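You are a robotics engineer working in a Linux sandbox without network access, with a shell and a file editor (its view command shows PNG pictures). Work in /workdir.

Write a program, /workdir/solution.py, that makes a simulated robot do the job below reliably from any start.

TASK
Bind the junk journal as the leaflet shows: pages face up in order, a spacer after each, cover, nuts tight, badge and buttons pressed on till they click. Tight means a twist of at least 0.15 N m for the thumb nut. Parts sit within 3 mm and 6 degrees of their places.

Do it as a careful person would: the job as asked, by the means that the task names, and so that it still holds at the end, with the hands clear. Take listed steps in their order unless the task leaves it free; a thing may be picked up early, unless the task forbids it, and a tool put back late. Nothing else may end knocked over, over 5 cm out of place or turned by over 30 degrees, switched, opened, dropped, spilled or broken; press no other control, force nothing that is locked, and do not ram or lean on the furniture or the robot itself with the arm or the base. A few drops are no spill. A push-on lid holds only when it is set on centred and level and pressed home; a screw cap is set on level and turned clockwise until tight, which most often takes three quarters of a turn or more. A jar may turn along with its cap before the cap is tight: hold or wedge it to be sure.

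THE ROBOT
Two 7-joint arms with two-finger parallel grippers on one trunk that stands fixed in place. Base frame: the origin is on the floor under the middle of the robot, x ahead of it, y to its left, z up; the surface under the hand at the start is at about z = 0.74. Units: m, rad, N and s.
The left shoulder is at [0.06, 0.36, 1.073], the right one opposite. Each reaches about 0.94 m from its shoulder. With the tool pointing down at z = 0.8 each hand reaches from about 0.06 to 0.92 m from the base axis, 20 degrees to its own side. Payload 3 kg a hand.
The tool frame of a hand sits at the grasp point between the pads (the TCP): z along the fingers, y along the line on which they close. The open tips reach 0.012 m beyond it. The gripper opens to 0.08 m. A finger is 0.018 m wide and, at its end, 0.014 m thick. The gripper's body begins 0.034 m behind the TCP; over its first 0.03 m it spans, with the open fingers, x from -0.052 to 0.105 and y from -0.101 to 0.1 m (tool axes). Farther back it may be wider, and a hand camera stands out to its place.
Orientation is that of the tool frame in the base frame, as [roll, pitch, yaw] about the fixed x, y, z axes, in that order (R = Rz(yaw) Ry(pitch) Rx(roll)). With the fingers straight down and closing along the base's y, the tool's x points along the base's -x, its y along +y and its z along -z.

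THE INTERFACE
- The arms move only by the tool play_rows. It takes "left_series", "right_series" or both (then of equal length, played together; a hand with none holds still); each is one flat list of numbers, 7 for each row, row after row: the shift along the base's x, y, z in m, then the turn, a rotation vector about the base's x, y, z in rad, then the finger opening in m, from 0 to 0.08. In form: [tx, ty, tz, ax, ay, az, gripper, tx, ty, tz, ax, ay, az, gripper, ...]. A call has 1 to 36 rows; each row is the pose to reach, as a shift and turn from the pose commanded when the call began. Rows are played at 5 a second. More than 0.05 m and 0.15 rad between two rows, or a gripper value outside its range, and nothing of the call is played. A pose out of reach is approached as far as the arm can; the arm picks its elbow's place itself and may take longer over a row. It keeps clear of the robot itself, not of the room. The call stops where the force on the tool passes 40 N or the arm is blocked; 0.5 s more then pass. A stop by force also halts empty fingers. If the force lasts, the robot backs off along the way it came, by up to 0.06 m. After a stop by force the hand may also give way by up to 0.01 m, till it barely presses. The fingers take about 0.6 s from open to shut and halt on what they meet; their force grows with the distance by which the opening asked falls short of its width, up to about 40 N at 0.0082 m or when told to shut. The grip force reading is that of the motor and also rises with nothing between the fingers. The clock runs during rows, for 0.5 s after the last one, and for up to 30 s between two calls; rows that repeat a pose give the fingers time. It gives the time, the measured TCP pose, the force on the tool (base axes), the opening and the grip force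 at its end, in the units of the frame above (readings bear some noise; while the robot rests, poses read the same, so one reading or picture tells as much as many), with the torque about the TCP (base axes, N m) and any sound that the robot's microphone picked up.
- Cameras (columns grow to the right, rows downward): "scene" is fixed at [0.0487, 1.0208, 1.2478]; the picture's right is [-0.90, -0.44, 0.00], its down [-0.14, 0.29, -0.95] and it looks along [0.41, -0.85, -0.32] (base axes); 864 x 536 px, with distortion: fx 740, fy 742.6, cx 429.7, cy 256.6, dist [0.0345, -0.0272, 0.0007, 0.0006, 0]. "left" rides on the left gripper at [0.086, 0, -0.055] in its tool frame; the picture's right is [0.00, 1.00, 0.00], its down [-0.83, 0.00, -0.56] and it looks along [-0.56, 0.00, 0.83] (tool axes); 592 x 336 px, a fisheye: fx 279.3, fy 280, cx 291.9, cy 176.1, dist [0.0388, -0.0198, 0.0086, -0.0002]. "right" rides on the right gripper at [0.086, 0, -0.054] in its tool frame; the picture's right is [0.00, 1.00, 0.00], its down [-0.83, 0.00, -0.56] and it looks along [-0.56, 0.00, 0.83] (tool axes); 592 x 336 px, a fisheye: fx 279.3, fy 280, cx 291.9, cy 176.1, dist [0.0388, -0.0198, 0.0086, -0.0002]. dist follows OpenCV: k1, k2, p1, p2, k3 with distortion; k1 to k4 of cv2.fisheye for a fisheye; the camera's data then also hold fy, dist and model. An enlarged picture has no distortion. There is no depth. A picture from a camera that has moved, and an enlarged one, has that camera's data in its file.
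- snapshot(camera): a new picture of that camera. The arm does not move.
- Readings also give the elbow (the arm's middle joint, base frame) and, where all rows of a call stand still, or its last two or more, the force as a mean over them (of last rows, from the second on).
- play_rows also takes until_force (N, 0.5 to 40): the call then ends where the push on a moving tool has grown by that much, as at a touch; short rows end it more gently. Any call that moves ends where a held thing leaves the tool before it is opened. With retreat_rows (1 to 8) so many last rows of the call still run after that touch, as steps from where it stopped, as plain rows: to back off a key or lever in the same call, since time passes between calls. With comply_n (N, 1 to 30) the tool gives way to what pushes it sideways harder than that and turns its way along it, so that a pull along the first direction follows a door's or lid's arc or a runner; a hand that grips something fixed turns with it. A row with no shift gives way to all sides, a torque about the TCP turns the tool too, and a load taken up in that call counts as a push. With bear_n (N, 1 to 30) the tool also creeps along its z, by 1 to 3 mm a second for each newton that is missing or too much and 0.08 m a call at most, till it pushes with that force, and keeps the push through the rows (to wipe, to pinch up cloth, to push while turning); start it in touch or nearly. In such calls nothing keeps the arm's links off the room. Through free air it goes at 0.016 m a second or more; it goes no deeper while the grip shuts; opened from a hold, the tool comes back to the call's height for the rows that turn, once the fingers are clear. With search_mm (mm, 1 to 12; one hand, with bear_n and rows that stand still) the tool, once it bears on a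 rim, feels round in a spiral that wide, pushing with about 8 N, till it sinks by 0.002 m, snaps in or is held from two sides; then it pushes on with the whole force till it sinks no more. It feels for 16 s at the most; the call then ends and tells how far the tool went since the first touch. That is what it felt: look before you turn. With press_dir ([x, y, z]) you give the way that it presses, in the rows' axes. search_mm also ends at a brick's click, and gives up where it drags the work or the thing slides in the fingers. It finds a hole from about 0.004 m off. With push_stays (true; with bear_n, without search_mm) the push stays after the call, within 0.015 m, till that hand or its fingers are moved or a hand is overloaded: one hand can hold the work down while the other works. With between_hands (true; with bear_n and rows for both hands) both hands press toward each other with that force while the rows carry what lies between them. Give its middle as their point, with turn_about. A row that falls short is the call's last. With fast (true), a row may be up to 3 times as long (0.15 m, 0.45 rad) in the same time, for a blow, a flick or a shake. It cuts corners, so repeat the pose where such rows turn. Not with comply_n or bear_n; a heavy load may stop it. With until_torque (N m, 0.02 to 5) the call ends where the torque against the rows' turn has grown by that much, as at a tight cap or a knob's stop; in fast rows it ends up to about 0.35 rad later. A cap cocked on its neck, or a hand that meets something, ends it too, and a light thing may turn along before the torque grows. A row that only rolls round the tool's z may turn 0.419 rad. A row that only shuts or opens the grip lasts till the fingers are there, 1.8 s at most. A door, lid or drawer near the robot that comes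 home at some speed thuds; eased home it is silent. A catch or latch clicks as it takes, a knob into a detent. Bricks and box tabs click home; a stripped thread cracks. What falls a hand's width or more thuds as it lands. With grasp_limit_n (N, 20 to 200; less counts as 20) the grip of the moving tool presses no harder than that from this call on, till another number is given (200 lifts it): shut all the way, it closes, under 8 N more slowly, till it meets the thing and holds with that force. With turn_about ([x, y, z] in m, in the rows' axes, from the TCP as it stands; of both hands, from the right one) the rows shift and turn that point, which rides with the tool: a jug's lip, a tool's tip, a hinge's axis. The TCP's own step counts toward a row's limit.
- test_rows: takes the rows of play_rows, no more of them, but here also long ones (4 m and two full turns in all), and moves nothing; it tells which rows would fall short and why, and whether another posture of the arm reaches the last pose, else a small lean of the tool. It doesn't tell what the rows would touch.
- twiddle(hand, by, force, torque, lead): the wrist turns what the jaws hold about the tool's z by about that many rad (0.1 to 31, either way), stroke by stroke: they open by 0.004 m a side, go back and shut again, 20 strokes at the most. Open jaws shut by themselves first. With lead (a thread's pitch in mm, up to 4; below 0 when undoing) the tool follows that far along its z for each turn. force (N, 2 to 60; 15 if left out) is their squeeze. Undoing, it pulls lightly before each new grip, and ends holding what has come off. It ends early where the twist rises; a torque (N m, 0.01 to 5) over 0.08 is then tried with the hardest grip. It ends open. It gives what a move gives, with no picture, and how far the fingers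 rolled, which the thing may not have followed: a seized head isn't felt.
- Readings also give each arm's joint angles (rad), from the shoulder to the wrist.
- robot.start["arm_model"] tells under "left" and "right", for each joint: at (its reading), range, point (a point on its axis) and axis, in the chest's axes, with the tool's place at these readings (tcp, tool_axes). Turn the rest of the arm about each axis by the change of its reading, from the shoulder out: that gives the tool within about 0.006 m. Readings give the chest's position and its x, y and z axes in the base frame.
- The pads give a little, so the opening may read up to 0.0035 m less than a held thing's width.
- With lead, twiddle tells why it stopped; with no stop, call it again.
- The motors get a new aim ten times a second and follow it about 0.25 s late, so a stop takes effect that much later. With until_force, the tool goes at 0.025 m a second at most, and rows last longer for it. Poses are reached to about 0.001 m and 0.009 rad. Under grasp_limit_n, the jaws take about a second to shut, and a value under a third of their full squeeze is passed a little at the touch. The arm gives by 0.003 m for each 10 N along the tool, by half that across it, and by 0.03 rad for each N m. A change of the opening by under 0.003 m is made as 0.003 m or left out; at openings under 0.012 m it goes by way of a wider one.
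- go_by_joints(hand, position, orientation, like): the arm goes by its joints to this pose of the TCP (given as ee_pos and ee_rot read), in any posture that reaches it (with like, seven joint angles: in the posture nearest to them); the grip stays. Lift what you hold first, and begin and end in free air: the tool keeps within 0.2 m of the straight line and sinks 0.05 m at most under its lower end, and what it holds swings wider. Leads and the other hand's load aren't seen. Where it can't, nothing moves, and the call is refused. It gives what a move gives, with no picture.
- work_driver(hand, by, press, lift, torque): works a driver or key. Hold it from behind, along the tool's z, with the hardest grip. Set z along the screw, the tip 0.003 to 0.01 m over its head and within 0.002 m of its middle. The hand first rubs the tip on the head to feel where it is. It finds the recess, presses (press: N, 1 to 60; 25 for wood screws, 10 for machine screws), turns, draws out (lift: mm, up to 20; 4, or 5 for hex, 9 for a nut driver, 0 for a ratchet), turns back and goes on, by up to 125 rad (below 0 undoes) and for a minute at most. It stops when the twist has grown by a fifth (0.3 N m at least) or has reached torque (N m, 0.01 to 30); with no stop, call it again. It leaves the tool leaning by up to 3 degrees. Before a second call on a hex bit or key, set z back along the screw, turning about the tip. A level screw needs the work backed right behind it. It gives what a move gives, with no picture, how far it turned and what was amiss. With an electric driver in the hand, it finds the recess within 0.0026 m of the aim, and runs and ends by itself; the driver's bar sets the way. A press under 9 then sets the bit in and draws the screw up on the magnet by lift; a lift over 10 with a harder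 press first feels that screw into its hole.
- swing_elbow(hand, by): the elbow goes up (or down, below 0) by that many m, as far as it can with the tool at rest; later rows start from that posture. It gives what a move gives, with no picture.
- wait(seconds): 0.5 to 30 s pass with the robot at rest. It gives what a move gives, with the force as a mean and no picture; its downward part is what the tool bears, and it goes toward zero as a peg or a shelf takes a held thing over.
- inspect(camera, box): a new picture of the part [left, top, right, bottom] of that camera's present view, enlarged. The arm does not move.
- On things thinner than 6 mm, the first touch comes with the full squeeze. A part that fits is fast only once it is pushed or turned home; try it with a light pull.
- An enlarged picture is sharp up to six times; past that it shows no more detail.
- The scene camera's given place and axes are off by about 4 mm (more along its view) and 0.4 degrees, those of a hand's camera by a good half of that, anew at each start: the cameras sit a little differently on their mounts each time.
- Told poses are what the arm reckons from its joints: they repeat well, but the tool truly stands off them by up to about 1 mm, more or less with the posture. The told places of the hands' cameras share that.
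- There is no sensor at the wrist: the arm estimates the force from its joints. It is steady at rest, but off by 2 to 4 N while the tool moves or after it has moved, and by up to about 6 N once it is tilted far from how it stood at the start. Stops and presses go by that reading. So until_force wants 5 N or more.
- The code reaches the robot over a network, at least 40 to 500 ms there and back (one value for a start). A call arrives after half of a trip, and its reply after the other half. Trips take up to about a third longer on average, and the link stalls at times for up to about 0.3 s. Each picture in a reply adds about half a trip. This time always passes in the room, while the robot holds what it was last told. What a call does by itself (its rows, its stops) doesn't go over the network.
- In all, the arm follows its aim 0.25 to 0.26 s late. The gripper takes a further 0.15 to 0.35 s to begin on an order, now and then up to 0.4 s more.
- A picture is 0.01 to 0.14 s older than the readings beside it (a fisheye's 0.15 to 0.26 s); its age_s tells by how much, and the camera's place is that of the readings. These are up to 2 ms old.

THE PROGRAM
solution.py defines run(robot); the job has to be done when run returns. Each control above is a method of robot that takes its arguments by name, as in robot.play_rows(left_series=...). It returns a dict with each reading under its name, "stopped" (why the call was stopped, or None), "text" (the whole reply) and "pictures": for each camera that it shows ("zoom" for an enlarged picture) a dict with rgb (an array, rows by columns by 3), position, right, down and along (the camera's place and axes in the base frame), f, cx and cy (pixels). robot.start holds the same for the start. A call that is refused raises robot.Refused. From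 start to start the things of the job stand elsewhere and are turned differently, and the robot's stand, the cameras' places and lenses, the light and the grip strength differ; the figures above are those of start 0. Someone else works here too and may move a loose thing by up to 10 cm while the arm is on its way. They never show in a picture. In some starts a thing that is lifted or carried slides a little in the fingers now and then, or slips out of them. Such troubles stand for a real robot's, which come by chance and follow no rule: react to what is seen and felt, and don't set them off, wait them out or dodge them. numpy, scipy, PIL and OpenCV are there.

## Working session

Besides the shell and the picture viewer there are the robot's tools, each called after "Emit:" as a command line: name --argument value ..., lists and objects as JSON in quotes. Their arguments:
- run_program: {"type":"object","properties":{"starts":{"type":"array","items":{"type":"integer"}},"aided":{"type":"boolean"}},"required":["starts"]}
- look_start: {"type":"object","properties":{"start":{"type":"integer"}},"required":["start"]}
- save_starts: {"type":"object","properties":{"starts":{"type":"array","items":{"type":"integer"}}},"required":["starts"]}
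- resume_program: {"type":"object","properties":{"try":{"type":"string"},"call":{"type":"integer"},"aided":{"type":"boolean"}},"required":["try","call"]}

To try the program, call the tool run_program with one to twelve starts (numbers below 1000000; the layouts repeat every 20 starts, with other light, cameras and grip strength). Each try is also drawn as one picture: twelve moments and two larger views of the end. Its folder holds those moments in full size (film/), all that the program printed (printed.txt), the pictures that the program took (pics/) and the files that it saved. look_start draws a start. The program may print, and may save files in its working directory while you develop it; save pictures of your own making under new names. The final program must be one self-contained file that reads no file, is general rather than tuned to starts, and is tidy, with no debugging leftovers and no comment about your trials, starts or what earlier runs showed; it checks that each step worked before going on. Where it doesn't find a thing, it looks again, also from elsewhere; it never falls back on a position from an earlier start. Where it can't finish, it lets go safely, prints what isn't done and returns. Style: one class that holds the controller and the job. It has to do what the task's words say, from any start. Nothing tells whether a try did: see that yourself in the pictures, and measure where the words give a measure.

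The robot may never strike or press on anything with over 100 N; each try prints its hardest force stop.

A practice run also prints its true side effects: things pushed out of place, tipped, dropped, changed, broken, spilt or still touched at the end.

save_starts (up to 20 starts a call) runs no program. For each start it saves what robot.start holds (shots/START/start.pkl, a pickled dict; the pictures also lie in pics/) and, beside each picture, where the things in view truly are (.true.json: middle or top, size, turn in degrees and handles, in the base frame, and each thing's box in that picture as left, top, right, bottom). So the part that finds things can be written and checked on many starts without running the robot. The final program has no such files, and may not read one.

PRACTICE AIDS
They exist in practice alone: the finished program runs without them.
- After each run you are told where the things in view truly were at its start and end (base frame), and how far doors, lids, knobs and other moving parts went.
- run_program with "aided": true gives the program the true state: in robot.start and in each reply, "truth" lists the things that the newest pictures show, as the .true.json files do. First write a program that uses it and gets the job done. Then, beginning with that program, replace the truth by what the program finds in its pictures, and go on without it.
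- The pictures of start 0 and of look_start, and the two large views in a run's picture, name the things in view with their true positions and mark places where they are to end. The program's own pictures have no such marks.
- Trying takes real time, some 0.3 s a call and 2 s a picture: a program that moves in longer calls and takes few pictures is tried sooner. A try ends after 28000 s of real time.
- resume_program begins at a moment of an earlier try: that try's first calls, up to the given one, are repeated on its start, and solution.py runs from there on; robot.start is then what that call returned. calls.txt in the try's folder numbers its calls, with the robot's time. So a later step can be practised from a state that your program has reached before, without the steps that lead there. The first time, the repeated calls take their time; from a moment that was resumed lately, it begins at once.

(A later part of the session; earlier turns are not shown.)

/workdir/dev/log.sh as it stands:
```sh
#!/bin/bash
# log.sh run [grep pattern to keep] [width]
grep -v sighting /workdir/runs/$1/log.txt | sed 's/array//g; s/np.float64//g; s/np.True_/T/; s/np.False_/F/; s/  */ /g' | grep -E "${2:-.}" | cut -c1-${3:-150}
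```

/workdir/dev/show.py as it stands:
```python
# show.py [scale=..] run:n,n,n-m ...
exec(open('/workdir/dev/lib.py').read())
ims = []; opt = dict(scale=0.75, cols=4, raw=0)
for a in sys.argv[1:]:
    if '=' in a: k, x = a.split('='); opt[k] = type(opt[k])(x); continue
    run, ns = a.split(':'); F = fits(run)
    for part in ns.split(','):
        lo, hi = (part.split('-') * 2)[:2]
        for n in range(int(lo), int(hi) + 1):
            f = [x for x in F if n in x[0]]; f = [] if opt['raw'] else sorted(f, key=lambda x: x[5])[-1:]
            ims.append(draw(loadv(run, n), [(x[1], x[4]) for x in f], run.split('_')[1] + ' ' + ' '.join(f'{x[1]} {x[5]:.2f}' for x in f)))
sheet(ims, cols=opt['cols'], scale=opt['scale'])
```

```bash
cd /workdir; dev/log.sh 020_start400 "=====|SLIP|SEARCH|scrut|TRUE|RECOV|GAVE|grip|put down|width|test_rows|PLAY|leaflet" 170
```

```text
[70 v12] leaflet [135.02 -6.99 0. 0. 0. -0.02] 0.86
[70 v12] ===== blue
[72 v13] grip (([ 39.41, 224.54, 25. , 0. , 0. , 0. ]), ((56.0), True)) 0.05 39 [0]
[87 v14] width 54.7 37.5
[93 v14] SLIPPED [17.41 96.07 83.2 0. -0.01 0. ] None
[96 v14] ===== blue
[98 v15] SEARCH blue [17. 96. 0.] at [ 20.3 121.6 26.7] tilt 9 yaw -90.0
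[108 v18] scrutinized blue [ 20.35 121.18 22.29 0.1 -0.09 0. ] 7.69 [(0.926829268292683), (0.8536585365853658), (0.8486486486486486)] 183.5
[108 v18] TRUE at [ 20.3 121.6 26.7] tilt 9 yaw -90.0 ('err', ([-0.1, -0.5, -3.2]), 8)
[108 v18] grip (([ 9.45, 120.08, 32.34, 0.1 , -0.09, 0. ]), ((56.0), True)) 6.06 15 [0]
[125 v19] width 54.7 37.2
[126 v19] RECOVERED blue
[140 v22] ===== spacer
[144 v23] grip (([-125.33, 324.47, 27. , 0. , 0. , 0. ]), ((14.0), True)) 6.02 18 [0]
[157 v24] width 12.9 37.8
[162 v24] SLIPPED [-87.82 232.54 53.2 0.01 0. 0. ] None
[164 v24] ===== spacer
[167 v25] SEARCH spacer [-88. 233. 0.] at [-116.2 303.1 7.7] tilt 0 yaw -90.0
[177 v28] scrutinized spacer [-116.49 301.1 10.37 -3.13 0. 0. ] 179.58 [(0.18181818181818182), (0.9939393939393939), (0.8606060606060606)] 85.19
[177 v28] TRUE at [-116.2 303.1 7.7] tilt 0 yaw -90.0 ('err', ([-0.3, -2. , -0.3]), 0)
[177 v28] grip (([-116.5 , 301.14, 17.37, 0. , 0. , -0. ]), ((14.0), True)) 6.71 18 [0]
[196 v30] SEARCH spacer [-117. 301. 0.] at [-116.2 303.1 7.7] tilt 0 yaw -90.0
[205 v33] scrutinized spacer [-116.75 301.16 11.18 -0. -3.14 -0. ] 179.83 [(0.9513888888888888), (0.9939393939393939), (0.9393939393939394)] 166.87
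[205 v33] TRUE at [-116.2 303.1 7.7] tilt 0 yaw -90.0 ('err', ([-0.5, -2. , 0.5]), 0)
[205 v33] grip (([-66.77, 301.03, 18.18, 0. , 0. , -0. ]), ((14.000000000000012), False)) 19.2 18 [0]
[222 v33] width 12.9 37.8
[224 v33] put down [-120.17 -9.92 13.42 -0. 0. 0. ] 0.0
[243 v34] SEARCH spacer [-170. -11. 0.] at [-169.5 -11.4 3.1] tilt 0 yaw -91.0
[252 v37] scrutinized spacer [-170.22 -10.87 0.34 0. 0. -0.01] 0.21 [(0.8125), (0.9939393939393939), (0.9818181818181818)] 177.59
[252 v37] TRUE at [-169.5 -11.4 3.1] tilt 0 yaw -91.0 ('err', ([-0.8, 0.5, 0.2]), 0)
[252 v37] grip (([-170.22, -10.87, 13.34, 0. , 0. , -0.01]), ((14.0), True)) 0.04 17 [0]
[271 v38] width 12.9 37.7
[272 v38] RECOVERED spacer
[294 v40] ===== red
[319 v44] grip (([ 40.11, -134.85, 25. , 0. , 0. , 0. ]), ((56.0), True)) 0.62 40 [0]
[334 v45] width 54.7 37.8
[340 v45] SLIPPED [ 0.03 0.14 101.6 0. -0. -0. ] None
[354 v46] ===== spacer
[362 v47] SEARCH spacer [-126. 125. 0.] at [-124.7 126.1 16.7] tilt 0 yaw -90.0
[371 v50] scrutinized spacer [-125.25 124.72 19.03 3.14 -0. 0. ] 179.86 [(0.9722222222222222), (0.9454545454545454), (0.9030303030303031)] 168.97
[371 v50] TRUE at [-124.7 126.1 16.7] tilt 0 yaw -90.0 ('err', ([-0.6, -1.4, -0.7]), 0)
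[371 v50] grip (([-125.24, 124.72, 26.03, 0. , 0. , -0. ]), ((14.0), True)) 3.49 16 [0]
[389 v51] width 13.1 38.0
[390 v51] RECOVERED spacer
[394 v51] SLIPPED [ 0.06 19.82 103.4 -0. 0. -0. ] None
[405 v51] ===== spacer
[414 v52] SEARCH spacer [-0. 18. 0.] at [-32.5 42.7 13.1] tilt 90 yaw -74.0
[423 v55] scrutinized spacer [ 23.72 113.58 -7.44 -1.16 0.03 -0.06] 66.37 [(0.5393939393939394), (0.5636363636363636), (0.5393939393939394)] 17.34
[440 v60] scrutinized spacer [13.77 -7.77 22.4 -0.1 -0.07 -2.85] 4.75 [(0.3402777777777778), (0.40606060606060607), (0.48484848484848486)] -16.54
[453 v63] scrutinized spacer [ 7.43 27.7 18.13 1.55 0.03 -0.03] 89.02 [(0.35714285714285715), (0.36363636363636365), (0.6424242424242425)] 0.26
[469 v66] scrutinized spacer [ 38.72 101.98 -2.58 -0.01 2.08 2.34] 83.34 [(0.5454545454545454), (0.6666666666666666), (0.38181818181818183)] 8.52
[481 v69] scrutinized spacer [-125.13 174.71 20.19 -3.13 -0. 0.01] 179.49 [(0.8121212121212121), (0.9818181818181818), (0.9878787878787879)] 193.43
[481 v69] TRUE at [-124.6 174.6 17.1] tilt 0 yaw -90.0 ('err', ([-0.5, 0.1, 0.1]), 0)
[491 v70] SEARCH spacer [-125. 176. -0.] at [-32.4 44.4 12.7] tilt 90 yaw -74.0
[503 v73] scrutinized spacer [-116.17 163.48 25.83 -0. -2.36 -2.07] 97.73 [(0.21428571428571427), (0.47878787878787876), (0.47619047619047616)] -25.8
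[503 v73] TRUE at [-124.8 176.1 16.7] tilt 0 yaw -90.0 REJECTED
[523 v78] scrutinized spacer [-247.93 108.78 4.76 0.99 -1. -1.33] 73.65 [(0.6428571428571429), (0.6181818181818182), (0.6)] 37.45
[523 v78] TRUE at [-124.8 176.1 16.7] tilt 0 yaw -90.0 ('err', ([-126.2, -66.9, -11.1]), 74)
[523 v78] grip (([-247.09, 58.2 , 18.56, 0.05, 0.49, -1.59]), (6.0, False)) 40.05 39 [0]
[542 v79] width 0.0 29.4
[551 v80] SEARCH spacer [-251. 109. 0.] at [-32.4 44.4 12.7] tilt 90 yaw -74.0
[563 v83] scrutinized spacer [-249.16 107.67 -7.96 1.3 -1.31 -1.14] 97.44 [(0.47878787878787876), (0.5714285714285714), (0.7142857142857143)] 3.04
[563 v83] TRUE at [-124.8 176.1 16.7] tilt 0 yaw -90.0 ('err', ([-127.5, -68. , -25.1]), 83)
[563 v83] grip (([-252.95, 158.29, 15.5 , -0.17, -0.38, -1.58]), (6.0, False)) 36.0 36 [0]
[579 v83] width 0.0 29.3
[588 v84] SEARCH spacer [-252. 108. 0.] at [-32.4 44.4 12.7] tilt 90 yaw -74.0
[601 v87] scrutinized spacer [-250.53 116.41 36.64 -1.3 -1.28 1.16] 96.08 [(0.4666666666666667), (0.5476190476190477), (0.5238095238095238)] -1.98
[613 v90] scrutinized spacer [-248.9 125.84 -8.67 1.31 -1.31 -1.15] 97.79 [(0.5393939393939394), (0.5476190476190477), (0.5476190476190477)] 4.11
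[627 v93] scrutinized spacer [-255.49 101.48 20.83 -1.18 1.17 -1.24] 87.25 [(0.5714285714285714), (0.3878787878787879), (0.4)] -28.14
[645 v96] scrutinized spacer [-125.57 224.68 13.44 0.01 -0. -0. ] 0.37 [(0.6666666666666666), (0.9515151515151515), (0.9575757575757575)] 143.42
[645 v96] TRUE at [-125. 226.1 16.7] tilt 0 yaw -90.0 ('err', ([-0.6, -1.4, -0.3]), 0)
[645 v96] grip (([-125.57, 224.68, 26.44, 0. , 0. , -0. ]), ((14.0), True)) 5.16 18 [0]
[658 v96] width 12.9 37.8
[659 v96] RECOVERED spacer
[681 v98] ===== cover
[689 v99] grip (([ 45.87, -219.31, 25. , 0. , 0. , 0.12]), ((56.0), True)) 1.15 42 [0]
[704 v100] width 54.7 37.6
[710 v100] SLIPPED [ 20.01 -93.64 88.6 0. -0. 0.05] None
[713 v100] ===== cover
[715 v101] SEARCH cover [ 20. -94. 0.] at [ 28.6 -131.2 18.1] tilt 0 yaw -86.0
[726 v104] scrutinized cover [ 27.85 -130.49 14.06 -0. 0. 0.07] 0.27 [(0.970873786407767), (0.9951456310679612), (0.912621359223301)] 298.6
[726 v104] TRUE at [ 28.6 -131.2 18.1] tilt 0 yaw -86.0 ('err', ([-0.8, 0.7, -2. ]), 0)
[726 v104] grip (([ 27.85, -130.49, 25.06, 0. , 0. , 0.07]), ((56.0), True)) 0.05 40 [0]
[744 v105] width 54.7 38.4
[745 v105] RECOVERED cover
[747 v105] PLAY right {} [ 15.09 -69.24 99.2 0.09 0.17 1.97] F [-0.4, 2.5, -2.6] w 0.0 stopped in row 4 (right hand): the held thing left the tool; the commanded pose is 
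[747 v105] SLIPPED [ 15.09 -69.24 99.2 0. 0. 0.03] stopped in row 4 (right hand): the held thing left the tool; the commanded pose is now the measured one
[750 v105] ===== cover
[752 v106] SEARCH cover [ 15. -69. 0.] at [ 26.6 -129.2 18.1] tilt 0 yaw -86.0
[762 v109] scrutinized cover [ 26.28 -129.22 13.95 -0. 0. 0.07] 0.14 [(0.7864077669902912), (0.9854368932038835), (0.9854368932038835)] 283.49
[762 v109] TRUE at [ 26.6 -129.2 18.1] tilt 0 yaw -86.0 ('err', ([-0.4, 0. , -2.1]), 0)
[762 v109] grip (([ 26.28, -129.22, 24.95, 0. , 0. , 0.07]), ((56.0), True)) 0.11 40 [0]
[780 v110] width 54.7 37.9
[782 v110] RECOVERED cover
[797 v113] PLAY right {'until_force': 8} [-0.67 0.34 57. -0.03 -0.4 -0.16] F [1.0, 2.3, 0.3] w 40.9 stopped in row 9 (right hand): the held thing left the tool; the comma
[797 v113] SLIPPED [-0.67 0.34 57. -0. -0.01 -0. ] stopped in row 9 (right hand): the held thing left the tool; the commanded pose is now the measured one
[803 v114] ===== nut
[806 v115] grip (([-119.95, -66.38, 17.5 , 0. , 0. , 0.18]), ((22.314761237255098), True)) 0.59 84 [0]
[819 v116] width 22.1 38.0
[824 v116] SLIPPED [-46.94 -32.09 105. 0. 0. 0.07] None
[827 v116] ===== nut
[829 v117] SEARCH nut [-47. -32. 0.] at [-133.4 -88.4 6.1] tilt 180 yaw -12.0
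[838 v120] scrutinized nut [-133.35 -88.36 11.95 1.54 -2.68 -0.03] 177.1 [(0.959349593495935), (0.9923076923076923), (1.0)] 187.55
[838 v120] TRUE at [-133.4 -88.4 6.1] tilt 180 yaw -12.0 ('err', ([-0.2, -0. , -0.1]), 177)
[838 v120] grip (([-134.32, -88.13, 15.76, -0.05, -0.35, -0.17]), ((22.314761237255098), False)) 48.05 81 [0]
[853 v121] width 21.9 37.8
[855 v121] put down [-171.38 -123.75 19.75 0.17 0.84 -0.38] 108.12
[867 v122] SEARCH nut [-180. -120. 0.] at [-173.4 -120.4 11.1] tilt 90 yaw -112.0
[877 v125] scrutinized nut [-168.72 -122.2 12.21 -0.67 -1.38 0.11] 88.13 [(0.8), (0.8240740740740741), (0.8796296296296297)] 55.7
[877 v125] TRUE at [-173.4 -120.4 11.1] tilt 90 yaw -112.0 ('err', ([-0.9, 0.4, 1.3]), 88)
[877 v125] grip (([-176.7 , -119. , 23.8 , -0.1 , -0.49, -0.37]), ((22.4), False)) 15.51 138 [0]
[896 v126] width 21.2 37.8
[897 v126] put down [-110.57 -144.18 16.56 0.16 0.8 -0.37] 13.2
[910 v127] SEARCH nut [-120. -140. 0.] at [-118.4 -140.4 6.1] tilt 0 yaw 172.0
[918 v130] scrutinized nut [-119.46 -140.23 0.22 -0.01 0.04 0.01] 2.46 [(1.0), (1.0), (1.0)] 138.99
[918 v130] TRUE at [-118.4 -140.4 6.1] tilt 0 yaw 172.0 ('err', ([-1.1, 0.1, 0.1]), 0)
[918 v130] grip (([-119.46, -140.23, 17.72, 0. , 0. , -0.52]), ((22.4), True)) 0.85 86 [0]
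[937 v131] width 21.4 38.0
[938 v131] RECOVERED nut
[943 v131] SLIPPED [ 0.14 -8.56 108.1 0. -0.01 -0. ] None
[946 v131] ===== nut
[948 v132] SEARCH nut [ 0. -9. 0.] at [ 1.5 -8.3 50.1] tilt 0 yaw -159.0
[958 v135] scrutinized nut [ 0.08 -8.62 45.04 -0.01 0.03 -0. ] 1.99 [(0.9880952380952381), (0.9895833333333334), (1.0)] 140.92
[958 v135] TRUE at [ 1.5 -8.3 50.1] tilt 0 yaw -159.0 ('err', ([-1.5, -0.4, 0.9]), 0)
[958 v135] grip (([ 0.08, -8.62, 62.54, 0. , 0. , 1.39]), ((22.314761237255098), True)) 29.24 86 [0]
[976 v136] width 21.9 38.2
[977 v136] RECOVERED nut
[985 v138] put down [-169.55 -119.59 17.98 -0.02 -0.01 0. ] 0.0
[995 v138] ===== badge
[1055 v147] grip (([ 53.97, -317.85, 23.5 , 0. , 0. , 0.09]), ((31.87576396401454), False)) 18.08 86 [0]
[1068 v150] grip (([ 50.03, -313.69, 28. , 0. , 0. , 0.18]), ((30.199715578935717), False)) 35.55 84 [0]
[1083 v154] grip (([ -93.74, -412.73, 14. , 0. , 0. , -0.58]), ((31.0), True)) 0.84 82 [0]
[1098 v155] width 29.4 38.5
[1104 v155] SLIPPED [ -29.26 -132.58 54.5 -0.01 0.01 -0.17] None
[1107 v155] ===== badge
[1110 v156] SEARCH badge [ -29. -133. 0.] at [ -35.3 -172.3 7.1] tilt 7 yaw -101.0
[1122 v159] scrutinized badge [ -34.81 -171.96 2.76 0. -0.19 -0.2 ] 10.73 [(0.7912087912087912), (0.9130434782608695), (0.7865168539325843)] 88.85
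[1122 v159] TRUE at [ -35.3 -172.3 7.1] tilt 7 yaw -101.0 ('err', ([-0.2, 0.4, -0.4]), 11)
[1122 v159] grip (([ -37.41, -171.73, 16.52, 0. , -0.19, -0.2 ]), ((31.0), True)) 3.61 121 [0]
[1139 v160] width 29.7 38.1
[1141 v160] RECOVERED badge
[1144 v160] SLIPPED [-18.59 -90.97 75.8 0. -0.09 -0.1 ] None
[1147 v160] ===== badge
[1149 v161] SEARCH badge [-19. -91. 0.] at [ -35.4 -142.3 7.1] tilt 8 yaw -124.0
[1159 v164] scrutinized badge [ -35. -142.34 2.18 0.06 -0.14 -0.57] 8.76 [(0.8854166666666666), (0.8555555555555555), (0.8977272727272727)] 100.35
[1159 v164] TRUE at [ -35.4 -142.3 7.1] tilt 8 yaw -124.0 ('err', ([-0.3, -0.1, -1. ]), 9)
[1159 v164] grip (([ -37.12, -142.52, 16.01, 0.06, -0.14, -0.57]), ((31.0), True)) 6.26 119 [0]
[1175 v165] width 29.7 37.9
[1177 v165] RECOVERED badge
[1185 v167] put down [-108.77 -160.03 12.5 0.04 -0.02 -0. ] 0.0
[1196 v167] ===== button
[1202 v169] grip (([ -76.78, -243.95, 13. , 0. , 0. , -0.7 ]), ((16.935309867559674), True)) 0.7 86 [0]
[1216 v170] width 15.9 38.2
[1222 v170] SLIPPED [ -9.14 -38.06 100.1 -0.01 0. -0.08] None
[1224 v170] ===== button
[1227 v171] SEARCH button [ -9. -38. 0.] at [-26.4 -85.3 4.1] tilt 0 yaw 19.0
[1236 v174] scrutinized button [-27.05 -85.05 1.35 0.01 0.05 0. ] 2.99 [(0.96), (0.96875), (1.0)] 71.7
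[1236 v174] TRUE at [-26.4 -85.3 4.1] tilt 0 yaw 19.0 ('err', ([-0.5, 0.2, -0.2]), 3)
[1236 v174] grip (([-26.38, -85.17, 14.34, 0.05, 0.03, 1.57]), ((17.0), True)) 5.41 46 [0]
[1257 v175] width 15.6 38.2
[1259 v175] PLAY right {} [-26.8 -85.78 29. 3.3 -0.4 90.04] F [0.8, 0.1, -1.8] w 0.0 stopped in row 4 (right hand): the held thing left the tool; the commanded pose is no
[1259 v175] SLIPPED [-26.8 -85.78 29. 0.05 0.04 1.57] stopped in row 4 (right hand): the held thing left the tool; the commanded pose is now the measured one
[1262 v175] ===== button
[1267 v176] SEARCH button [-27. -86. 0.] at [-14.4 -86.3 4.1] tilt 0 yaw -12.0
[1276 v179] scrutinized button [-14.86 -85.67 1.05 0. 0.02 0.01] 1.3 [(0.5), (1.0), (0.96875)] 53.16
[1276 v179] TRUE at [-14.4 -86.3 4.1] tilt 0 yaw -12.0 ('err', ([-0.5, 0.6, -0.5]), 0)
[1276 v179] grip (([-14.86, -85.67, 14.05, 0. , 0. , 1.75]), ((16.935309867559674), True)) 1.74 63 [0]
[1296 v180] width 15.4 38.1
[1297 v180] RECOVERED button
[1301 v180] SLIPPED [ -8.13 -52.96 100.4 0.01 0. 1. ] None
[1304 v180] ===== button
[1308 v181] SEARCH button [ -8. -53. 0.] at [-32.4 -82.3 4.1] tilt 180 yaw -76.0
[1316 v184] scrutinized button [-32.91 -81.94 7.89 0.01 -3.09 -0.05] 176.38 [(0.9431818181818182), (0.8712871287128713), (0.8712871287128713)] 98.13
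[1316 v184] TRUE at [-32.4 -82.3 4.1] tilt 180 yaw -76.0 ('err', ([-0.6, 0.4, 1.3]), 176)
[1316 v184] grip (([-32.19, -82.63, 17.24, 0.54, -0.27, 2.04]), ((17.0), False)) 50.21 66 [0]
[1339 v185] width 15.4 37.7
[1341 v185] put down [-167.82 -51.98 16.23 -0.93 0.39 2.21] 108.87
[1357 v186] SEARCH button [-160. -60. 0.] at [-148.4 -66.4 4.1] tilt 180 yaw -35.0
[1365 v189] scrutinized button [-148.7 -66.23 8.67 -3.14 -0. 0. ] 179.9 [(0.8295454545454546), (0.8229166666666666), (0.9583333333333334)] 99.01
[1365 v189] TRUE at [-148.4 -66.4 4.1] tilt 180 yaw -35.0 ('err', ([-0.3, 0.1, 2.1]), 180)
[1365 v189] grip (([-149.75, -65.87, 18.02, -0.09, -0.5 , -0.34]), ((16.935309867559674), False)) 46.95 108 [0]
[1385 v190] width 15.4 38.1
[1386 v190] put down [-108.98 -220.17 16.12 0. 0.8 0. ] 105.38
[1399 v191] SEARCH button [-120. -220. 0.] at [-129.3 -220.4 4.1] tilt 180 yaw -15.0
[1408 v194] scrutinized button [-129.99 -220.21 8.4 -2.7 1.56 0.05] 177.84 [(0.9659090909090909), (0.9375), (0.82)] 104.41
[1408 v194] TRUE at [-129.3 -220.4 4.1] tilt 180 yaw -15.0 ('err', ([-0.7, 0.2, 1.8]), 178)
[1408 v194] grip (([-131.11, -219.78, 17.75, -0.11, -0.49, -0.52]), ((17.0), False)) 46.67 113 [0]
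[1431 v195] width 15.4 38.3
[1433 v195] put down [-168.22 -51.24 16.11 -0.93 0.39 2.2 ] 103.74
[1453 v196] SEARCH button [-160. -60. 0.] at [-152.4 -67.4 4.1] tilt 180 yaw 152.0
[1462 v199] scrutinized button [-152.9 -66.83 9.16 0. -3.04 0. ] 174.15 [(0.8181818181818182), (0.9108910891089109), (0.9207920792079208)] 103.56
[1462 v199] TRUE at [-152.4 -67.4 4.1] tilt 180 yaw 152.0 ('err', ([-0.7, 0.5, 2.6]), 174)
[1462 v199] grip (([-154.26, -66.82, 18.52, -0. , -0.5 , 0. ]), ((17.0), False)) 47.07 102 [0]
[1482 v200] width 15.6 37.6
[1483 v200] put down [-108.95 -219.49 16.18 -0. 0.8 -0.01] 99.72
[1496 v201] SEARCH button [-120. -220. 0.] at [-132.3 -219.4 4.1] tilt 180 yaw -169.0
[1505 v204] scrutinized button [-132.36 -219.61 9.32 2.66 -1.54 -0.02] 176.17 [(0.9090909090909091), (0.7722772277227723), (0.9166666666666666)] 93.83
[1505 v204] TRUE at [-132.3 -219.4 4.1] tilt 180 yaw -169.0 ('err', ([-0.2, -0.4, 2.7]), 176)
[1505 v204] grip (([-133.54, -220.09, 18.67, 0.11, -0.49, 0.52]), ((17.0), False)) 45.83 115 [0]
[1524 v205] width 15.4 38.4
[1525 v205] put down [-168.07 -52.09 16.31 -0.93 0.38 2.19] 102.18
[1544 v206] SEARCH button [-160. -60. 0.] at [-150.4 -70.4 4.1] tilt 180 yaw -30.0
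[1553 v209] scrutinized button [-150.81 -70.37 9.54 1.57 -2.72 0. ] 179.77 [(0.8409090909090909), (0.9479166666666666), (0.865979381443299)] 102.04
[1553 v209] TRUE at [-150.4 -70.4 4.1] tilt 180 yaw -30.0 ('err', ([-0.4, -0. , 2.9]), 180)
[1553 v209] grip (([-151. , -71.47, 18.88, 0.35, -0.42, 1.37]), ((16.935309867559674), False)) 47.87 108 [0]
[1573 v210] width 15.4 38.4
[1574 v210] put down [-107.99 -220.2 16.29 -0. 0.8 -0.01] 105.06
[1590 v211] SEARCH button [-120. -220. 0.] at [-132.3 -221.4 4.1] tilt 180 yaw -56.0
[1598 v214] scrutinized button [-132.56 -220.6 9.03 1.56 2.72 0.01] 179.41 [(0.75), (0.8645833333333334), (0.8854166666666666)] 91.35
[1598 v214] TRUE at [-132.3 -221.4 4.1] tilt 180 yaw -56.0 ('err', ([-0.3, 0.8, 2.4]), 179)
[1598 v214] grip (([-133.64, -220.65, 18.38, 0.01, -0.5 , 0.01]), ((17.0), False)) 46.93 114 [0]
[1617 v215] width 15.6 37.9
[1618 v215] put down [-156.13 -70.56 16.58 0.47 0.71 -1.14] 106.09
[1634 v216] SEARCH button [-160. -60. 0.] at [-164.4 -50.4 4.1] tilt 180 yaw -56.0
[1634 v216] GAVE UP Unfinished('too many searches')
```

```bash
cd /workdir && cat > dev/rlog.sh <<'E'
#!/bin/bash
/workdir/dev/log.sh $1 "SLIP|SEARCH|TRUE|RECOV|GAVE|grip|put down|width|test_rows|PLAY|left over" 200 | python3 -c "
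import sys,re
for l in sys.stdin:
    l=re.sub(r'-?\d+\.\d*', lambda m: (('%.1f' if abs(float(m[0]))<3.2 else '%.0f')%float(m[0])).replace('-0.0','0').replace('0.0','0'), l.rstrip())
    l=re.sub(r'[(),\']','',l); l=re.sub(r'  +',' ',l).replace('[ ','[').replace(' ]',']'); print(l[:${2:-110}])
"
E
chmod +x dev/rlog.sh; dev/rlog.sh 020_start406
```

```text
[78 v13] grip [45 221 25 0 0 0.1] 56 True 0.4 39 [0]
[92 v14] left over -0.7
[94 v14] width 55 29
[100 v14] SLIPPED [0.2 -0.2 100 0 0 0] None
[120 v16] grip [-126 325 27 0 0 0] 14 True 5 12 [0]
[134 v17] left over 0.1
[136 v17] width 13 30
[141 v17] SLIPPED [-50 141 53 0 0 0] None
[147 v18] SEARCH spacer [-50 141 0] at [-75 202 8] tilt 5 yaw -90
[157 v21] TRUE at [-75 202 8] tilt 5 yaw -90 err [-0.9 -1.1 0.8] 5
[157 v21] grip [-75 201 18 0 0.1 0] 14 True 10 18 [0]
[177 v22] left over 12
[181 v23] SEARCH spacer [-76 201 0] at [-75 202 8] tilt 5 yaw -90
[192 v26] TRUE at [-75 202 8] tilt 5 yaw -90 err [-0.8 -1.3 1.0] 6
[192 v26] grip [-125 201 24 0 0.1 0] 14 False 19 18 [0]
[206 v26] left over 9
[211 v27] SEARCH spacer [-76 201 0] at [-75 202 8] tilt 5 yaw -90
[221 v30] TRUE at [-75 202 8] tilt 5 yaw -90 err [-0.8 -1.1 0.7] 6
[221 v30] grip [-25 201 13 0 0.1 0] 14 False 21 18 [0]
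[237 v30] left over 5
[242 v31] SEARCH spacer [-76 201 0] at [-75 202 8] tilt 5 yaw -90
[252 v34] TRUE at [-75 202 8] tilt 5 yaw -90 err [-1.1 -1.1 1.3] 6
[252 v34] grip [-75 201 19 0 0.1 0] 14 True 38 18 [0]
[265 v34] left over 12
[269 v35] SEARCH spacer [-76 201 0] at [-75 202 8] tilt 5 yaw -90
[280 v38] TRUE at [-75 202 8] tilt 5 yaw -90 err [-0.9 -1.3 0.5] 6
[280 v38] grip [-125 201 23 0 0.1 0] 14 False 49 18 [0]
[294 v38] left over 10
[299 v39] SEARCH spacer [-76 201 0] at [-75 202 8] tilt 5 yaw -90
[309 v42] TRUE at [-75 202 8] tilt 5 yaw -90 err [-1.0 -1.3 1.0] 6
[309 v42] grip [-25 201 14 0 0.1 0] 14 False 50 18 [0]
[326 v42] left over 4
[330 v43] SEARCH spacer [-76 201 0] at [-75 202 8] tilt 5 yaw -90
[340 v46] TRUE at [-75 202 8] tilt 5 yaw -90 err [-1.0 -1.1 1.0] 6
[340 v46] grip [-75 201 19 0 0.1 0] 14 True 67 18 [0]
[356 v46] left over 13
[360 v47] SEARCH spacer [-76 201 0] at [-75 202 8] tilt 5 yaw -90
[360 v47] GAVE UP Unfinishedtoo many searches
[380 v51] grip [40 -135 25 0 0 0] 56 True 0.5 39 [0]
[394 v52] left over -0.8
[396 v52] width 55 30
[402 v52] SLIPPED [16 -54 100 0 0 0] None
[407 v53] SEARCH red [16 -54 0] at [27 -92 8] tilt 8 yaw -90
[418 v56] TRUE at [27 -92 8] tilt 8 yaw -90 err [-0.5 0.4 -2.3] 9
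[418 v56] grip [26 -100 20 0 0 0] 26 False 13 15 [0]
[438 v57] left over 6
[442 v58] SEARCH red [26 -92 0] at [27 -92 8] tilt 8 yaw -90
[453 v61] TRUE at [27 -92 8] tilt 8 yaw -90 err [-0.4 0.3 -2.4] 8
[453 v61] grip [26 -99 21 -0.1 0.1 1.6] 42 False 14 15 [0]
[470 v61] left over -0.4
[472 v61] width 41 30
[474 v61] put down [-161 -199 15 0 0 1.6] 0
[486 v62] SEARCH red [-160 -190 0] at [-162 -190 4] tilt 0 yaw -90
[492 v65] TRUE at [-162 -190 4] tilt 0 yaw -90 err [-0.6 -0.9 -2.8] 0
[492 v65] test_rows right hand would fall short: row 1 2 3 4 5 row 1: the arm would meet the robots body; shor
[492 v65] test_rows right hand would fall short: row 1 2 3 4 row 1: the arm would meet the robots body; short 
[492 v65] test_rows right hand would fall short: row 1 2 3 4 5 row 1: the arm would meet the robots body; shor
[492 v65] test_rows right hand would fall short: row 1 2 3 4 5 row 1: the arm would meet the robots body; shor
[492 v65] test_rows right hand would fall short: row 1 2 3 4 5 row 1: the arm would meet the robots body; shor
[492 v65] test_rows right hand would fall short: row 1 row 1: the arm would meet the robots body; short by 0 m
[492 v65] test_rows right hand would fall short: row 1 2 3 4 5 row 1: the arm would meet the robots body; shor
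[492 v65] test_rows right hand would fall short: row 1 2 3 4 row 1: the arm would meet the robots body; short 
[492 v65] test_rows right hand would fall short: row 1 2 3 4 5 row 1: the arm would meet the robots body; shor
[492 v65] grip [-152 -191 13 0 0.3 0] 56 False 14 28 [9]
[505 v67] SEARCH red [-163 -191 0] at [-162 -190 4] tilt 0 yaw -90
[512 v70] TRUE at [-162 -190 4] tilt 0 yaw -90 err [-0.6 -0.9 -2.7] 0
[512 v70] test_rows right hand would fall short: row 1 2 3 4 5 row 1: the arm would meet the robots body; shor
[512 v70] test_rows right hand would fall short: row 1 2 3 4 5 row 1: the arm would meet the robots body; shor
[512 v70] test_rows right hand would fall short: row 1 2 3 4 5 row 1: the arm would meet the robots body; shor
[512 v70] test_rows right hand would fall short: row 1 2 3 4 5 row 1: the arm would meet the robots body; shor
[512 v70] test_rows right hand would fall short: row 1 2 row 1: joint 4 at its end 1 is at the shoulder; short
[512 v70] test_rows right hand would fall short: row 1 2 3 4 5 row 1: the arm would meet the robots body; shor
[512 v70] test_rows right hand would fall short: row 1 2 3 4 5 row 1: the arm would meet the robots body; shor
[512 v70] grip [-113 -191 11 0 0 0] 56 False 16 28 [7]
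[520 v71] SEARCH red [-163 -191 0] at [-162 -190 4] tilt 0 yaw -90
[528 v74] TRUE at [-162 -190 4] tilt 0 yaw -90 err [-0.5 0 -2.6] 180
[528 v74] test_rows right hand would fall short: row 1 2 3 4 5 6 row 1: the arm would meet the robots body; sh
[528 v74] test_rows right hand would fall short: row 1 2 3 4 5 6 row 1: the arm would meet the robots body; sh
[528 v74] test_rows right hand would fall short: row 1 2 3 4 5 row 1: the arm would meet the robots body; shor
[528 v74] test_rows right hand would fall short: row 1 2 3 4 5 row 1: the arm would meet the robots body; shor
[528 v74] test_rows right hand would fall short: row 1 2 row 1: joint 4 at its end 1 is at the shoulder; short
[528 v74] test_rows right hand would fall short: row 1 2 3 4 5 row 1: the arm would meet the robots body; shor
[528 v74] test_rows right hand would fall short: row 1 2 3 4 5 row 1: the arm would meet the robots body; shor
[528 v74] test_rows right hand would fall short: row 1 2 3 4 5 row 1: the arm would meet the robots body; shor
[528 v74] test_rows right hand would fall short: row 1 2 3 4 5 row 1: the arm would meet the robots body; shor
[528 v74] test_rows right hand would fall short: row 1 2 3 4 5 6 row 1: the arm would meet the robots body; sh
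[528 v74] test_rows right hand would fall short: row 1 2 8 9 10 row 1: the arm would meet the robots body; sho
[528 v74] test_rows right hand would fall short: row 1 row 1: joint 4 at its end 1 is at the shoulder; short b
[528 v74] grip [-162 -199 13 0.6 0 3.1] 26 False 45 28 [0]
[538 v75] SEARCH red [-163 -190 0] at [-162 -190 4] tilt 0 yaw -90
[545 v78] TRUE at [-162 -190 4] tilt 0 yaw -90 err [-0.6 -0.9 -2.7] 0
[545 v78] test_rows right hand would fall short: row 1 2 3 4 5 row 1: the arm would meet the robots body; shor
[545 v78] test_rows right hand would fall short: row 1 2 row 1: joint 4 at its end 1 is at the shoulder; short
[545 v78] test_rows right hand would fall short: row 1 2 3 4 5 row 1: the arm would meet the robots body; shor
[545 v78] test_rows right hand would fall short: row 1 2 3 4 5 row 1: the arm would meet the robots body; shor
[545 v78] test_rows right hand would fall short: row 1 2 row 1: joint 4 at its end 1 is at the shoulder; short
[545 v78] test_rows right hand would fall short: row 1 row 1: joint 4 at its end 1 is at the shoulder; short b
[545 v78] test_rows right hand would fall short: row 1 2 8 9 10 row 1: the arm would meet the robots body; sho
[545 v78] test_rows right hand would fall short: row 1 2 3 4 5 6 row 1: the arm would meet the robots body; sh
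[545 v78] test_rows right hand would fall short: row 1 2 3 4 5 6 row 1: the arm would meet the robots body; sh
[545 v78] test_rows right hand would fall short: row 1 2 3 4 5 6 row 1: the arm would meet the robots body; sh
[545 v78] test_rows right hand would fall short: row 1 2 3 4 5 row 1: the arm would meet the robots body; shor
[545 v78] test_rows right hand would fall short: row 1 2 3 4 row 1: the arm would meet the robots body; short 
[545 v78] grip [-173 -191 11 0 0 0] 56 True 2.3 28 [0]
[555 v79] SEARCH red [-163 -191 0] at [-162 -190 4] tilt 0 yaw -90
[562 v82] TRUE at [-162 -190 4] tilt 0 yaw -90 err [-0.6 0 -2.6] 180
[562 v82] test_rows right hand would fall short: row 1 2 row 1: joint 4 at its end 1 is at the shoulder; short
[562 v82] test_rows right hand would fall short: row 1 2 3 4 5 6 row 1: the arm would meet the robots body; sh
[562 v82] test_rows right hand would fall short: row 1 2 8 9 10 row 1: the arm would meet the robots body; sho
[562 v82] test_rows right hand would fall short: row 1 row 1: joint 4 at its end 1 is at the shoulder; short b
[562 v82] test_rows right hand would fall short: row 1 2 3 4 5 6 row 1: the arm would meet the robots body; sh
[562 v82] test_rows right hand would fall short: row 1 2 row 1: joint 4 at its end 1 is at the shoulder; short
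[562 v82] test_rows right hand would fall short: row 1 2 3 4 5 6 row 1: the arm would meet the robots body; sh
[562 v82] test_rows right hand would fall short: row 1 2 3 4 5 6 row 1: the arm would meet the robots body; sh
[562 v82] test_rows right hand would fall short: row 1 2 3 4 5 6 row 1: the arm would meet the robots body; sh
[562 v82] test_rows right hand would fall short: row 1 2 3 4 5 row 1: the arm would meet the robots body; shor
[562 v82] test_rows right hand would fall short: row 1 2 3 4 row 1: the arm would meet the robots body; short 
[562 v82] grip [-112 -190 13 0 0.3 0] 56 False 78 28 [11]
[571 v83] SEARCH red [-163 -190 0] at [-162 -190 4] tilt 0 yaw -90
[571 v83] GAVE UP Unfinishedtoo many searches
[579 v84] SEARCH spacer [-126 125 0] at [-125 126 17] tilt 0 yaw -90
[590 v87] TRUE at [-75 202 8] tilt 5 yaw -90 err [-0.9 -1.1 1.0] 6
[590 v87] grip [-75 201 19 0 0.1 0] 14 True 8 18 [0]
[609 v88] left over 12
[613 v89] SEARCH spacer [-76 201 0] at [-75 202 8] tilt 5 yaw -90
[624 v92] TRUE at [-125 126 17] tilt 0 yaw -90 err [-0.8 -0.5 -2.0] 0
[624 v92] grip [-126 125 25 0 0 0] 14 True 2.6 16 [0]
[638 v92] left over 0.1
[640 v92] width 13 30
[641 v92] RECOVERED spacer
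[646 v92] SLIPPED [0.1 19 103 0 0 0] None
[723 v107] SEARCH cover [49 -222 0] at [36 -231 18] tilt 0 yaw -87
[736 v110] TRUE at [36 -231 18] tilt 0 yaw -87 err [-0.4 0.6 -2.3] 0
[736 v110] grip [35 -231 24 0 0 0.1] 56 True 0.4 41 [0]
[745 v112] SEARCH cover [35 -231 0] at [36 -231 18] tilt 0 yaw -87
[758 v115] TRUE at [36 -231 18] tilt 0 yaw -87 err [-0.4 0.6 -2.3] 0
[758 v115] grip [36 -240 30 0 0 0.1] 6 False 11 41 [0]
[766 v116] SEARCH cover [35 -231 0] at [36 -231 18] tilt 0 yaw -87
[781 v119] TRUE at [36 -231 18] tilt 0 yaw -87 err [-0.4 0.6 -2.3] 0
[781 v119] grip [36 -240 30 0 0 -1.5] 6 False 14 41 [0]
[803 v119] left over 0.1
[805 v119] width 5 30
[806 v119] put down [-154 -27 17 0 0 -0.8] 0
[820 v120] SEARCH cover [-160 -20 0] at [-160 -21 4] tilt 0 yaw -45
[831 v123] TRUE at [-160 -21 4] tilt 0 yaw -45 err [-0.5 0.7 -1.6] 0
[831 v123] grip [-161 -21 11 0 0 0.8] 56 True 0.6 37 [0]
[852 v124] left over 1.2
[854 v124] PLAY right {} [-160 -21 12 0 0.2 45] F [-2.0 1.2 -2.0] w 58 stopped in row 1 right hand: the force 
[858 v124] width 55 30
[860 v124] RECOVERED cover
[864 v124] SLIPPED [-107 -14 102 0 0 0.5] None
[870 v125] SEARCH cover [-107 -14 0] at [-160 -20 4] tilt 0 yaw -45
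[882 v128] TRUE at [-160 -20 4] tilt 0 yaw -45 err [-0.9 0.7 -1.7] 0
[882 v128] grip [-161 -20 11 0 0 0.8] 56 True 0.6 39 [0]
[902 v129] left over 1.1
[904 v129] width 55 30
[905 v129] RECOVERED cover
[946 v133] SLIPPED [0.8 -18 50 0 0 0] None
[962 v135] SEARCH cover [1.0 -18 0] at [1.8 -0.2 29] tilt 8 yaw -90
[979 v138] TRUE at [1.8 -0.2 29] tilt 8 yaw -90 err [-0.6 0.4 -2.4] 9
[979 v138] grip [1.2 -1.2 35 0.1 0 0] 56 True 20 19 [0]
[997 v139] left over -0.4
[999 v139] width 55 30
[1001 v139] RECOVERED cover
[1029 v142] SLIPPED [0.1 -20 50 0 0 0] None
[1045 v144] SEARCH cover [0 -20 0] at [0.8 -0.2 30] tilt 5 yaw -90
[1060 v147] TRUE at [0.8 -0.2 30] tilt 5 yaw -90 err [-0.5 0 -1.7] 4
[1060 v147] grip [0.3 -1.0 37 0.1 0 0] 56 True 20 18 [0]
[1077 v148] left over 0
[1080 v148] width 55 29
[1081 v148] RECOVERED cover
[1120 v152] SLIPPED [1.0 -19 50 0 0 0] None
[1136 v154] SEARCH cover [1.0 -19 0] at [0.8 -1.2 29] tilt 8 yaw -90
[1152 v157] TRUE at [0.8 -1.2 29] tilt 8 yaw -90 err [-0.3 0.9 -2.6] 9
[1152 v157] grip [0.6 -1.7 35 0.1 0 0] 56 True 21 19 [0]
[1170 v158] left over -0.1
[1173 v158] width 55 30
[1174 v158] RECOVERED cover
[1220 v163] grip [-67 -177 18 0 0 -0.3] 22 True 1.6 86 [0]
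[1233 v164] left over 0.1
[1235 v164] width 22 29
[1240 v164] SLIPPED [1.7 -9 105 0 0 0] None
[1246 v165] SEARCH nut [2.0 -9 0] at [-24 -69 6] tilt 0 yaw -14
[1255 v168] TRUE at [-24 -69 6] tilt 0 yaw -14 err [-0.5 0.1 0.2] 3
[1255 v168] grip [-25 -69 17 -0.1 0 1.6] 22 True 4 58 [0]
[1275 v169] left over 0
[1278 v169] width 22 30
[1279 v169] RECOVERED nut
[1283 v169] SLIPPED [-17 -49 105 0 0 1.0] None
[1290 v170] SEARCH nut [-17 -49 0] at [-20 -58 7] tilt 13 yaw -26
[1300 v173] TRUE at [-20 -58 7] tilt 13 yaw -26 err [-0.9 0.4 0.5] 14
[1300 v173] grip [-22 -60 18 0.1 -0.2 1.9] 22 True 22 69 [0]
[1317 v174] left over 0.5
[1319 v174] width 22 30
[1320 v174] RECOVERED nut
[1338 v177] put down [-168 -110 18 0 0 0] 0
[1357 v179] grip [-69 -118 14 0 0 0.1] 34 False 8 87 [0]
[1375 v181] left over 0.7
[1377 v181] width 30 30
[1378 v181] put down [-150 -40 14 0 0 2.5] 0
[1398 v182] grip [-148 -41 24 0 0 -0.3] 31 True 0.2 84 [0]
[1413 v183] left over 0.5
[1415 v183] width 29 30
[1420 v183] SLIPPED [-89 -28 104 0 0 -0.1] None
[1426 v184] SEARCH badge [-89 -28 0] at [-138 -39 4] tilt 0 yaw -102
[1439 v187] TRUE at [-138 -39 4] tilt 0 yaw -102 err [-0.6 0.6 -1.2] 0
[1439 v187] grip [-139 -39 13 0 0 -0.2] 31 True 0.1 80 [0]
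[1457 v188] left over 0.8
[1459 v188] width 30 30
[1461 v188] RECOVERED badge
[1466 v188] SLIPPED [0.5 -9 105 0 0 0] None
[1471 v189] SEARCH badge [1.0 -9 0] at [-0.2 -7 38] tilt 10 yaw -91
[1544 v204] TRUE at [-0.2 -7 38] tilt 10 yaw -91 err [-1.0 -0.2 1.0] 10
[1544 v204] grip [-3.1 -7 49 0 -0.2 -0.5] 32 False 41 51 [0]
[1558 v205] left over 0.3
[1560 v205] width 30 30
[1562 v205] put down [-150 -40 14 0 0 -0.5] 0
[1576 v206] SEARCH badge [-150 -40 0] at [-149 -40 4] tilt 0 yaw -90
[1588 v209] TRUE at [-149 -40 4] tilt 0 yaw -90 err [-0.7 0.5 -0.7] 0
[1588 v209] grip [-150 -40 13 0 0 0] 31 True 0 82 [0]
[1606 v210] left over -0.1
[1608 v210] width 30 30
[1609 v210] RECOVERED badge
[1619 v212] put down [-180 -111 13 0 0 0] 0
[1633 v213] grip [-75 -272 13 0 0 0] 17 True 0.4 86 [0]
[1646 v214] left over 0.5
[1648 v214] width 16 30
[1654 v214] SLIPPED [-26 -96 55 0 0 0] None
[1660 v215] SEARCH button [-26 -96 0] at [-35 -144 4] tilt 0 yaw -99
[1669 v218] TRUE at [-35 -144 4] tilt 0 yaw -99 err [-0.6 0.7 -1.4] 0
[1669 v218] grip [-36 -144 13 0 0 0] 17 True 5 87 [0]
[1684 v219] left over 0.2
[1686 v219] width 16 30
[1687 v219] RECOVERED button
[1692 v219] SLIPPED [1.1 -9 103 0 0 0] None
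[1697 v220] SEARCH button [1.0 -9 0] at [5 -3 38] tilt 16 yaw -95
[1711 v224] TRUE at [5 -3 38] tilt 16 yaw -95 err [-0.9 0.2 -1.2] 16
[1711 v224] grip [6 -2.5 47 0 -0.2 0.3] 17 False 52 46 [0]
[1729 v225] left over 0.2
[1730 v225] width 16 30
[1732 v225] put down [-160 -50 14 0 -0.3 0] 0
[1743 v226] SEARCH button [-160 -50 0] at [-159 -49 4] tilt 0 yaw -113
[1755 v229] TRUE at [-159 -49 4] tilt 0 yaw -113 err [-1.2 0.5 -1.4] 0
[1755 v229] grip [-160 -49 13 0 0 0] 17 True 0.2 83 [0]
[1773 v230] left over 0.3
[1775 v230] width 16 30
[1776 v230] RECOVERED button
[1792 v233] put down [-179 -21 13 0 0 0] 0
[1806 v233] PLAY right {} [-161 -147 163 -0.5 0.6 0.8] F [-1.1 0.8 -0.3] w 80 stopped in row 9 right hand: the
```

```bash
cd /workdir && grep -E "^\[(474|486|492|505|528|1806) " runs/020_start406/log.txt | cut -c1-330 | awk 'NR<=6 || /scrut|PLAY|grip/'; sed -n 1,3p runs/020_start406/calls.txt | cut -c1-200; awk '{print}' runs/020_start406/calls.txt | grep -E " (47[0-9]|48[0-9]|49[0-9])\.[0-9]" | cut -c1-170 | head -30; python3 dev/show.py scale=0.6 raw=1 cols=4 020_start406:18,19,63,72,73,74 020_start400:52,60
```

```text
[474 v61] put down [-160.75 -198.6    15.22    0.01   -0.      1.56] 0.0
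[486 v62]   sighting page ['red'] 0.73 [-162.63 -191.4     0.      0.      0.     -0.  ]
[486 v62]   sighting page ['red'] 0.59 [-178.49 -191.4     0.      0.      0.      3.14]
[486 v62] SEARCH red [-160. -190.    0.] at [-162.2 -190.2    3.7] tilt 0 yaw -90.0
[486 v63]   suspect red [-162.73 -191.06   -0.28    0.03    0.     -0.  ] 0.83 69.78 True
[492 v65]   scrutinized red [-162.82 -191.05   -0.31    0.03    0.     -0.  ] 1.9 [np.float64(0.8378378378378378), np.float64(0.8378378378378378), np.float64(0.8324324324324325)] 210.68
[492 v65] grip (array([-152.18, -191.08,   13.36,    0.  ,    0.35,   -0.  ]), (np.float64(56.0), False)) 14.0 28 [9]
[528 v74]   scrutinized red [-162.77 -190.23    2.32   -0.     -3.14   -0.  ] 179.9 [np.float64(0.8972972972972973), np.float64(0.8972972972972973), np.float64(0.8972972972972973)] 242.57
[528 v74] grip (array([-162.16, -199.23,   13.36,    0.55,   -0.  ,    3.09]), (26, False)) 45.04 28 [0]
[1806 v233]   PLAY right {} [-161.03 -147.19  162.7    -0.49    0.57    0.76] F [-1.1, 0.8, -0.3] w 79.8 stopped in row 9 (right hand): the arm was blocked (forearm on something outside); the commanded pose is now the measured one None
1 2.5 s play_rows
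2 4.9 s play_rows
3 5.2 s snapshot
245 472.0 s play_rows
246 473.6 s play_rows
247 473.9 s test_rows
248 477.3 s play_rows
249 480.3 s play_rows
250 481.6 s play_rows
251 483.2 s play_rows
252 484.6 s play_rows
253 486.0 s play_rows
254 486.3 s inspect
255 488.2 s inspect
256 491.0 s play_rows
257 491.3 s inspect
258 492.5 s play_rows
259 492.8 s inspect
260 497.8 s test_rows
261 498.1 s test_rows
262 498.4 s test_rows
263 498.7 s test_rows
264 499.0 s test_rows
265 499.3 s test_rows
266 499.6 s test_rows
267 499.9 s test_rows
```

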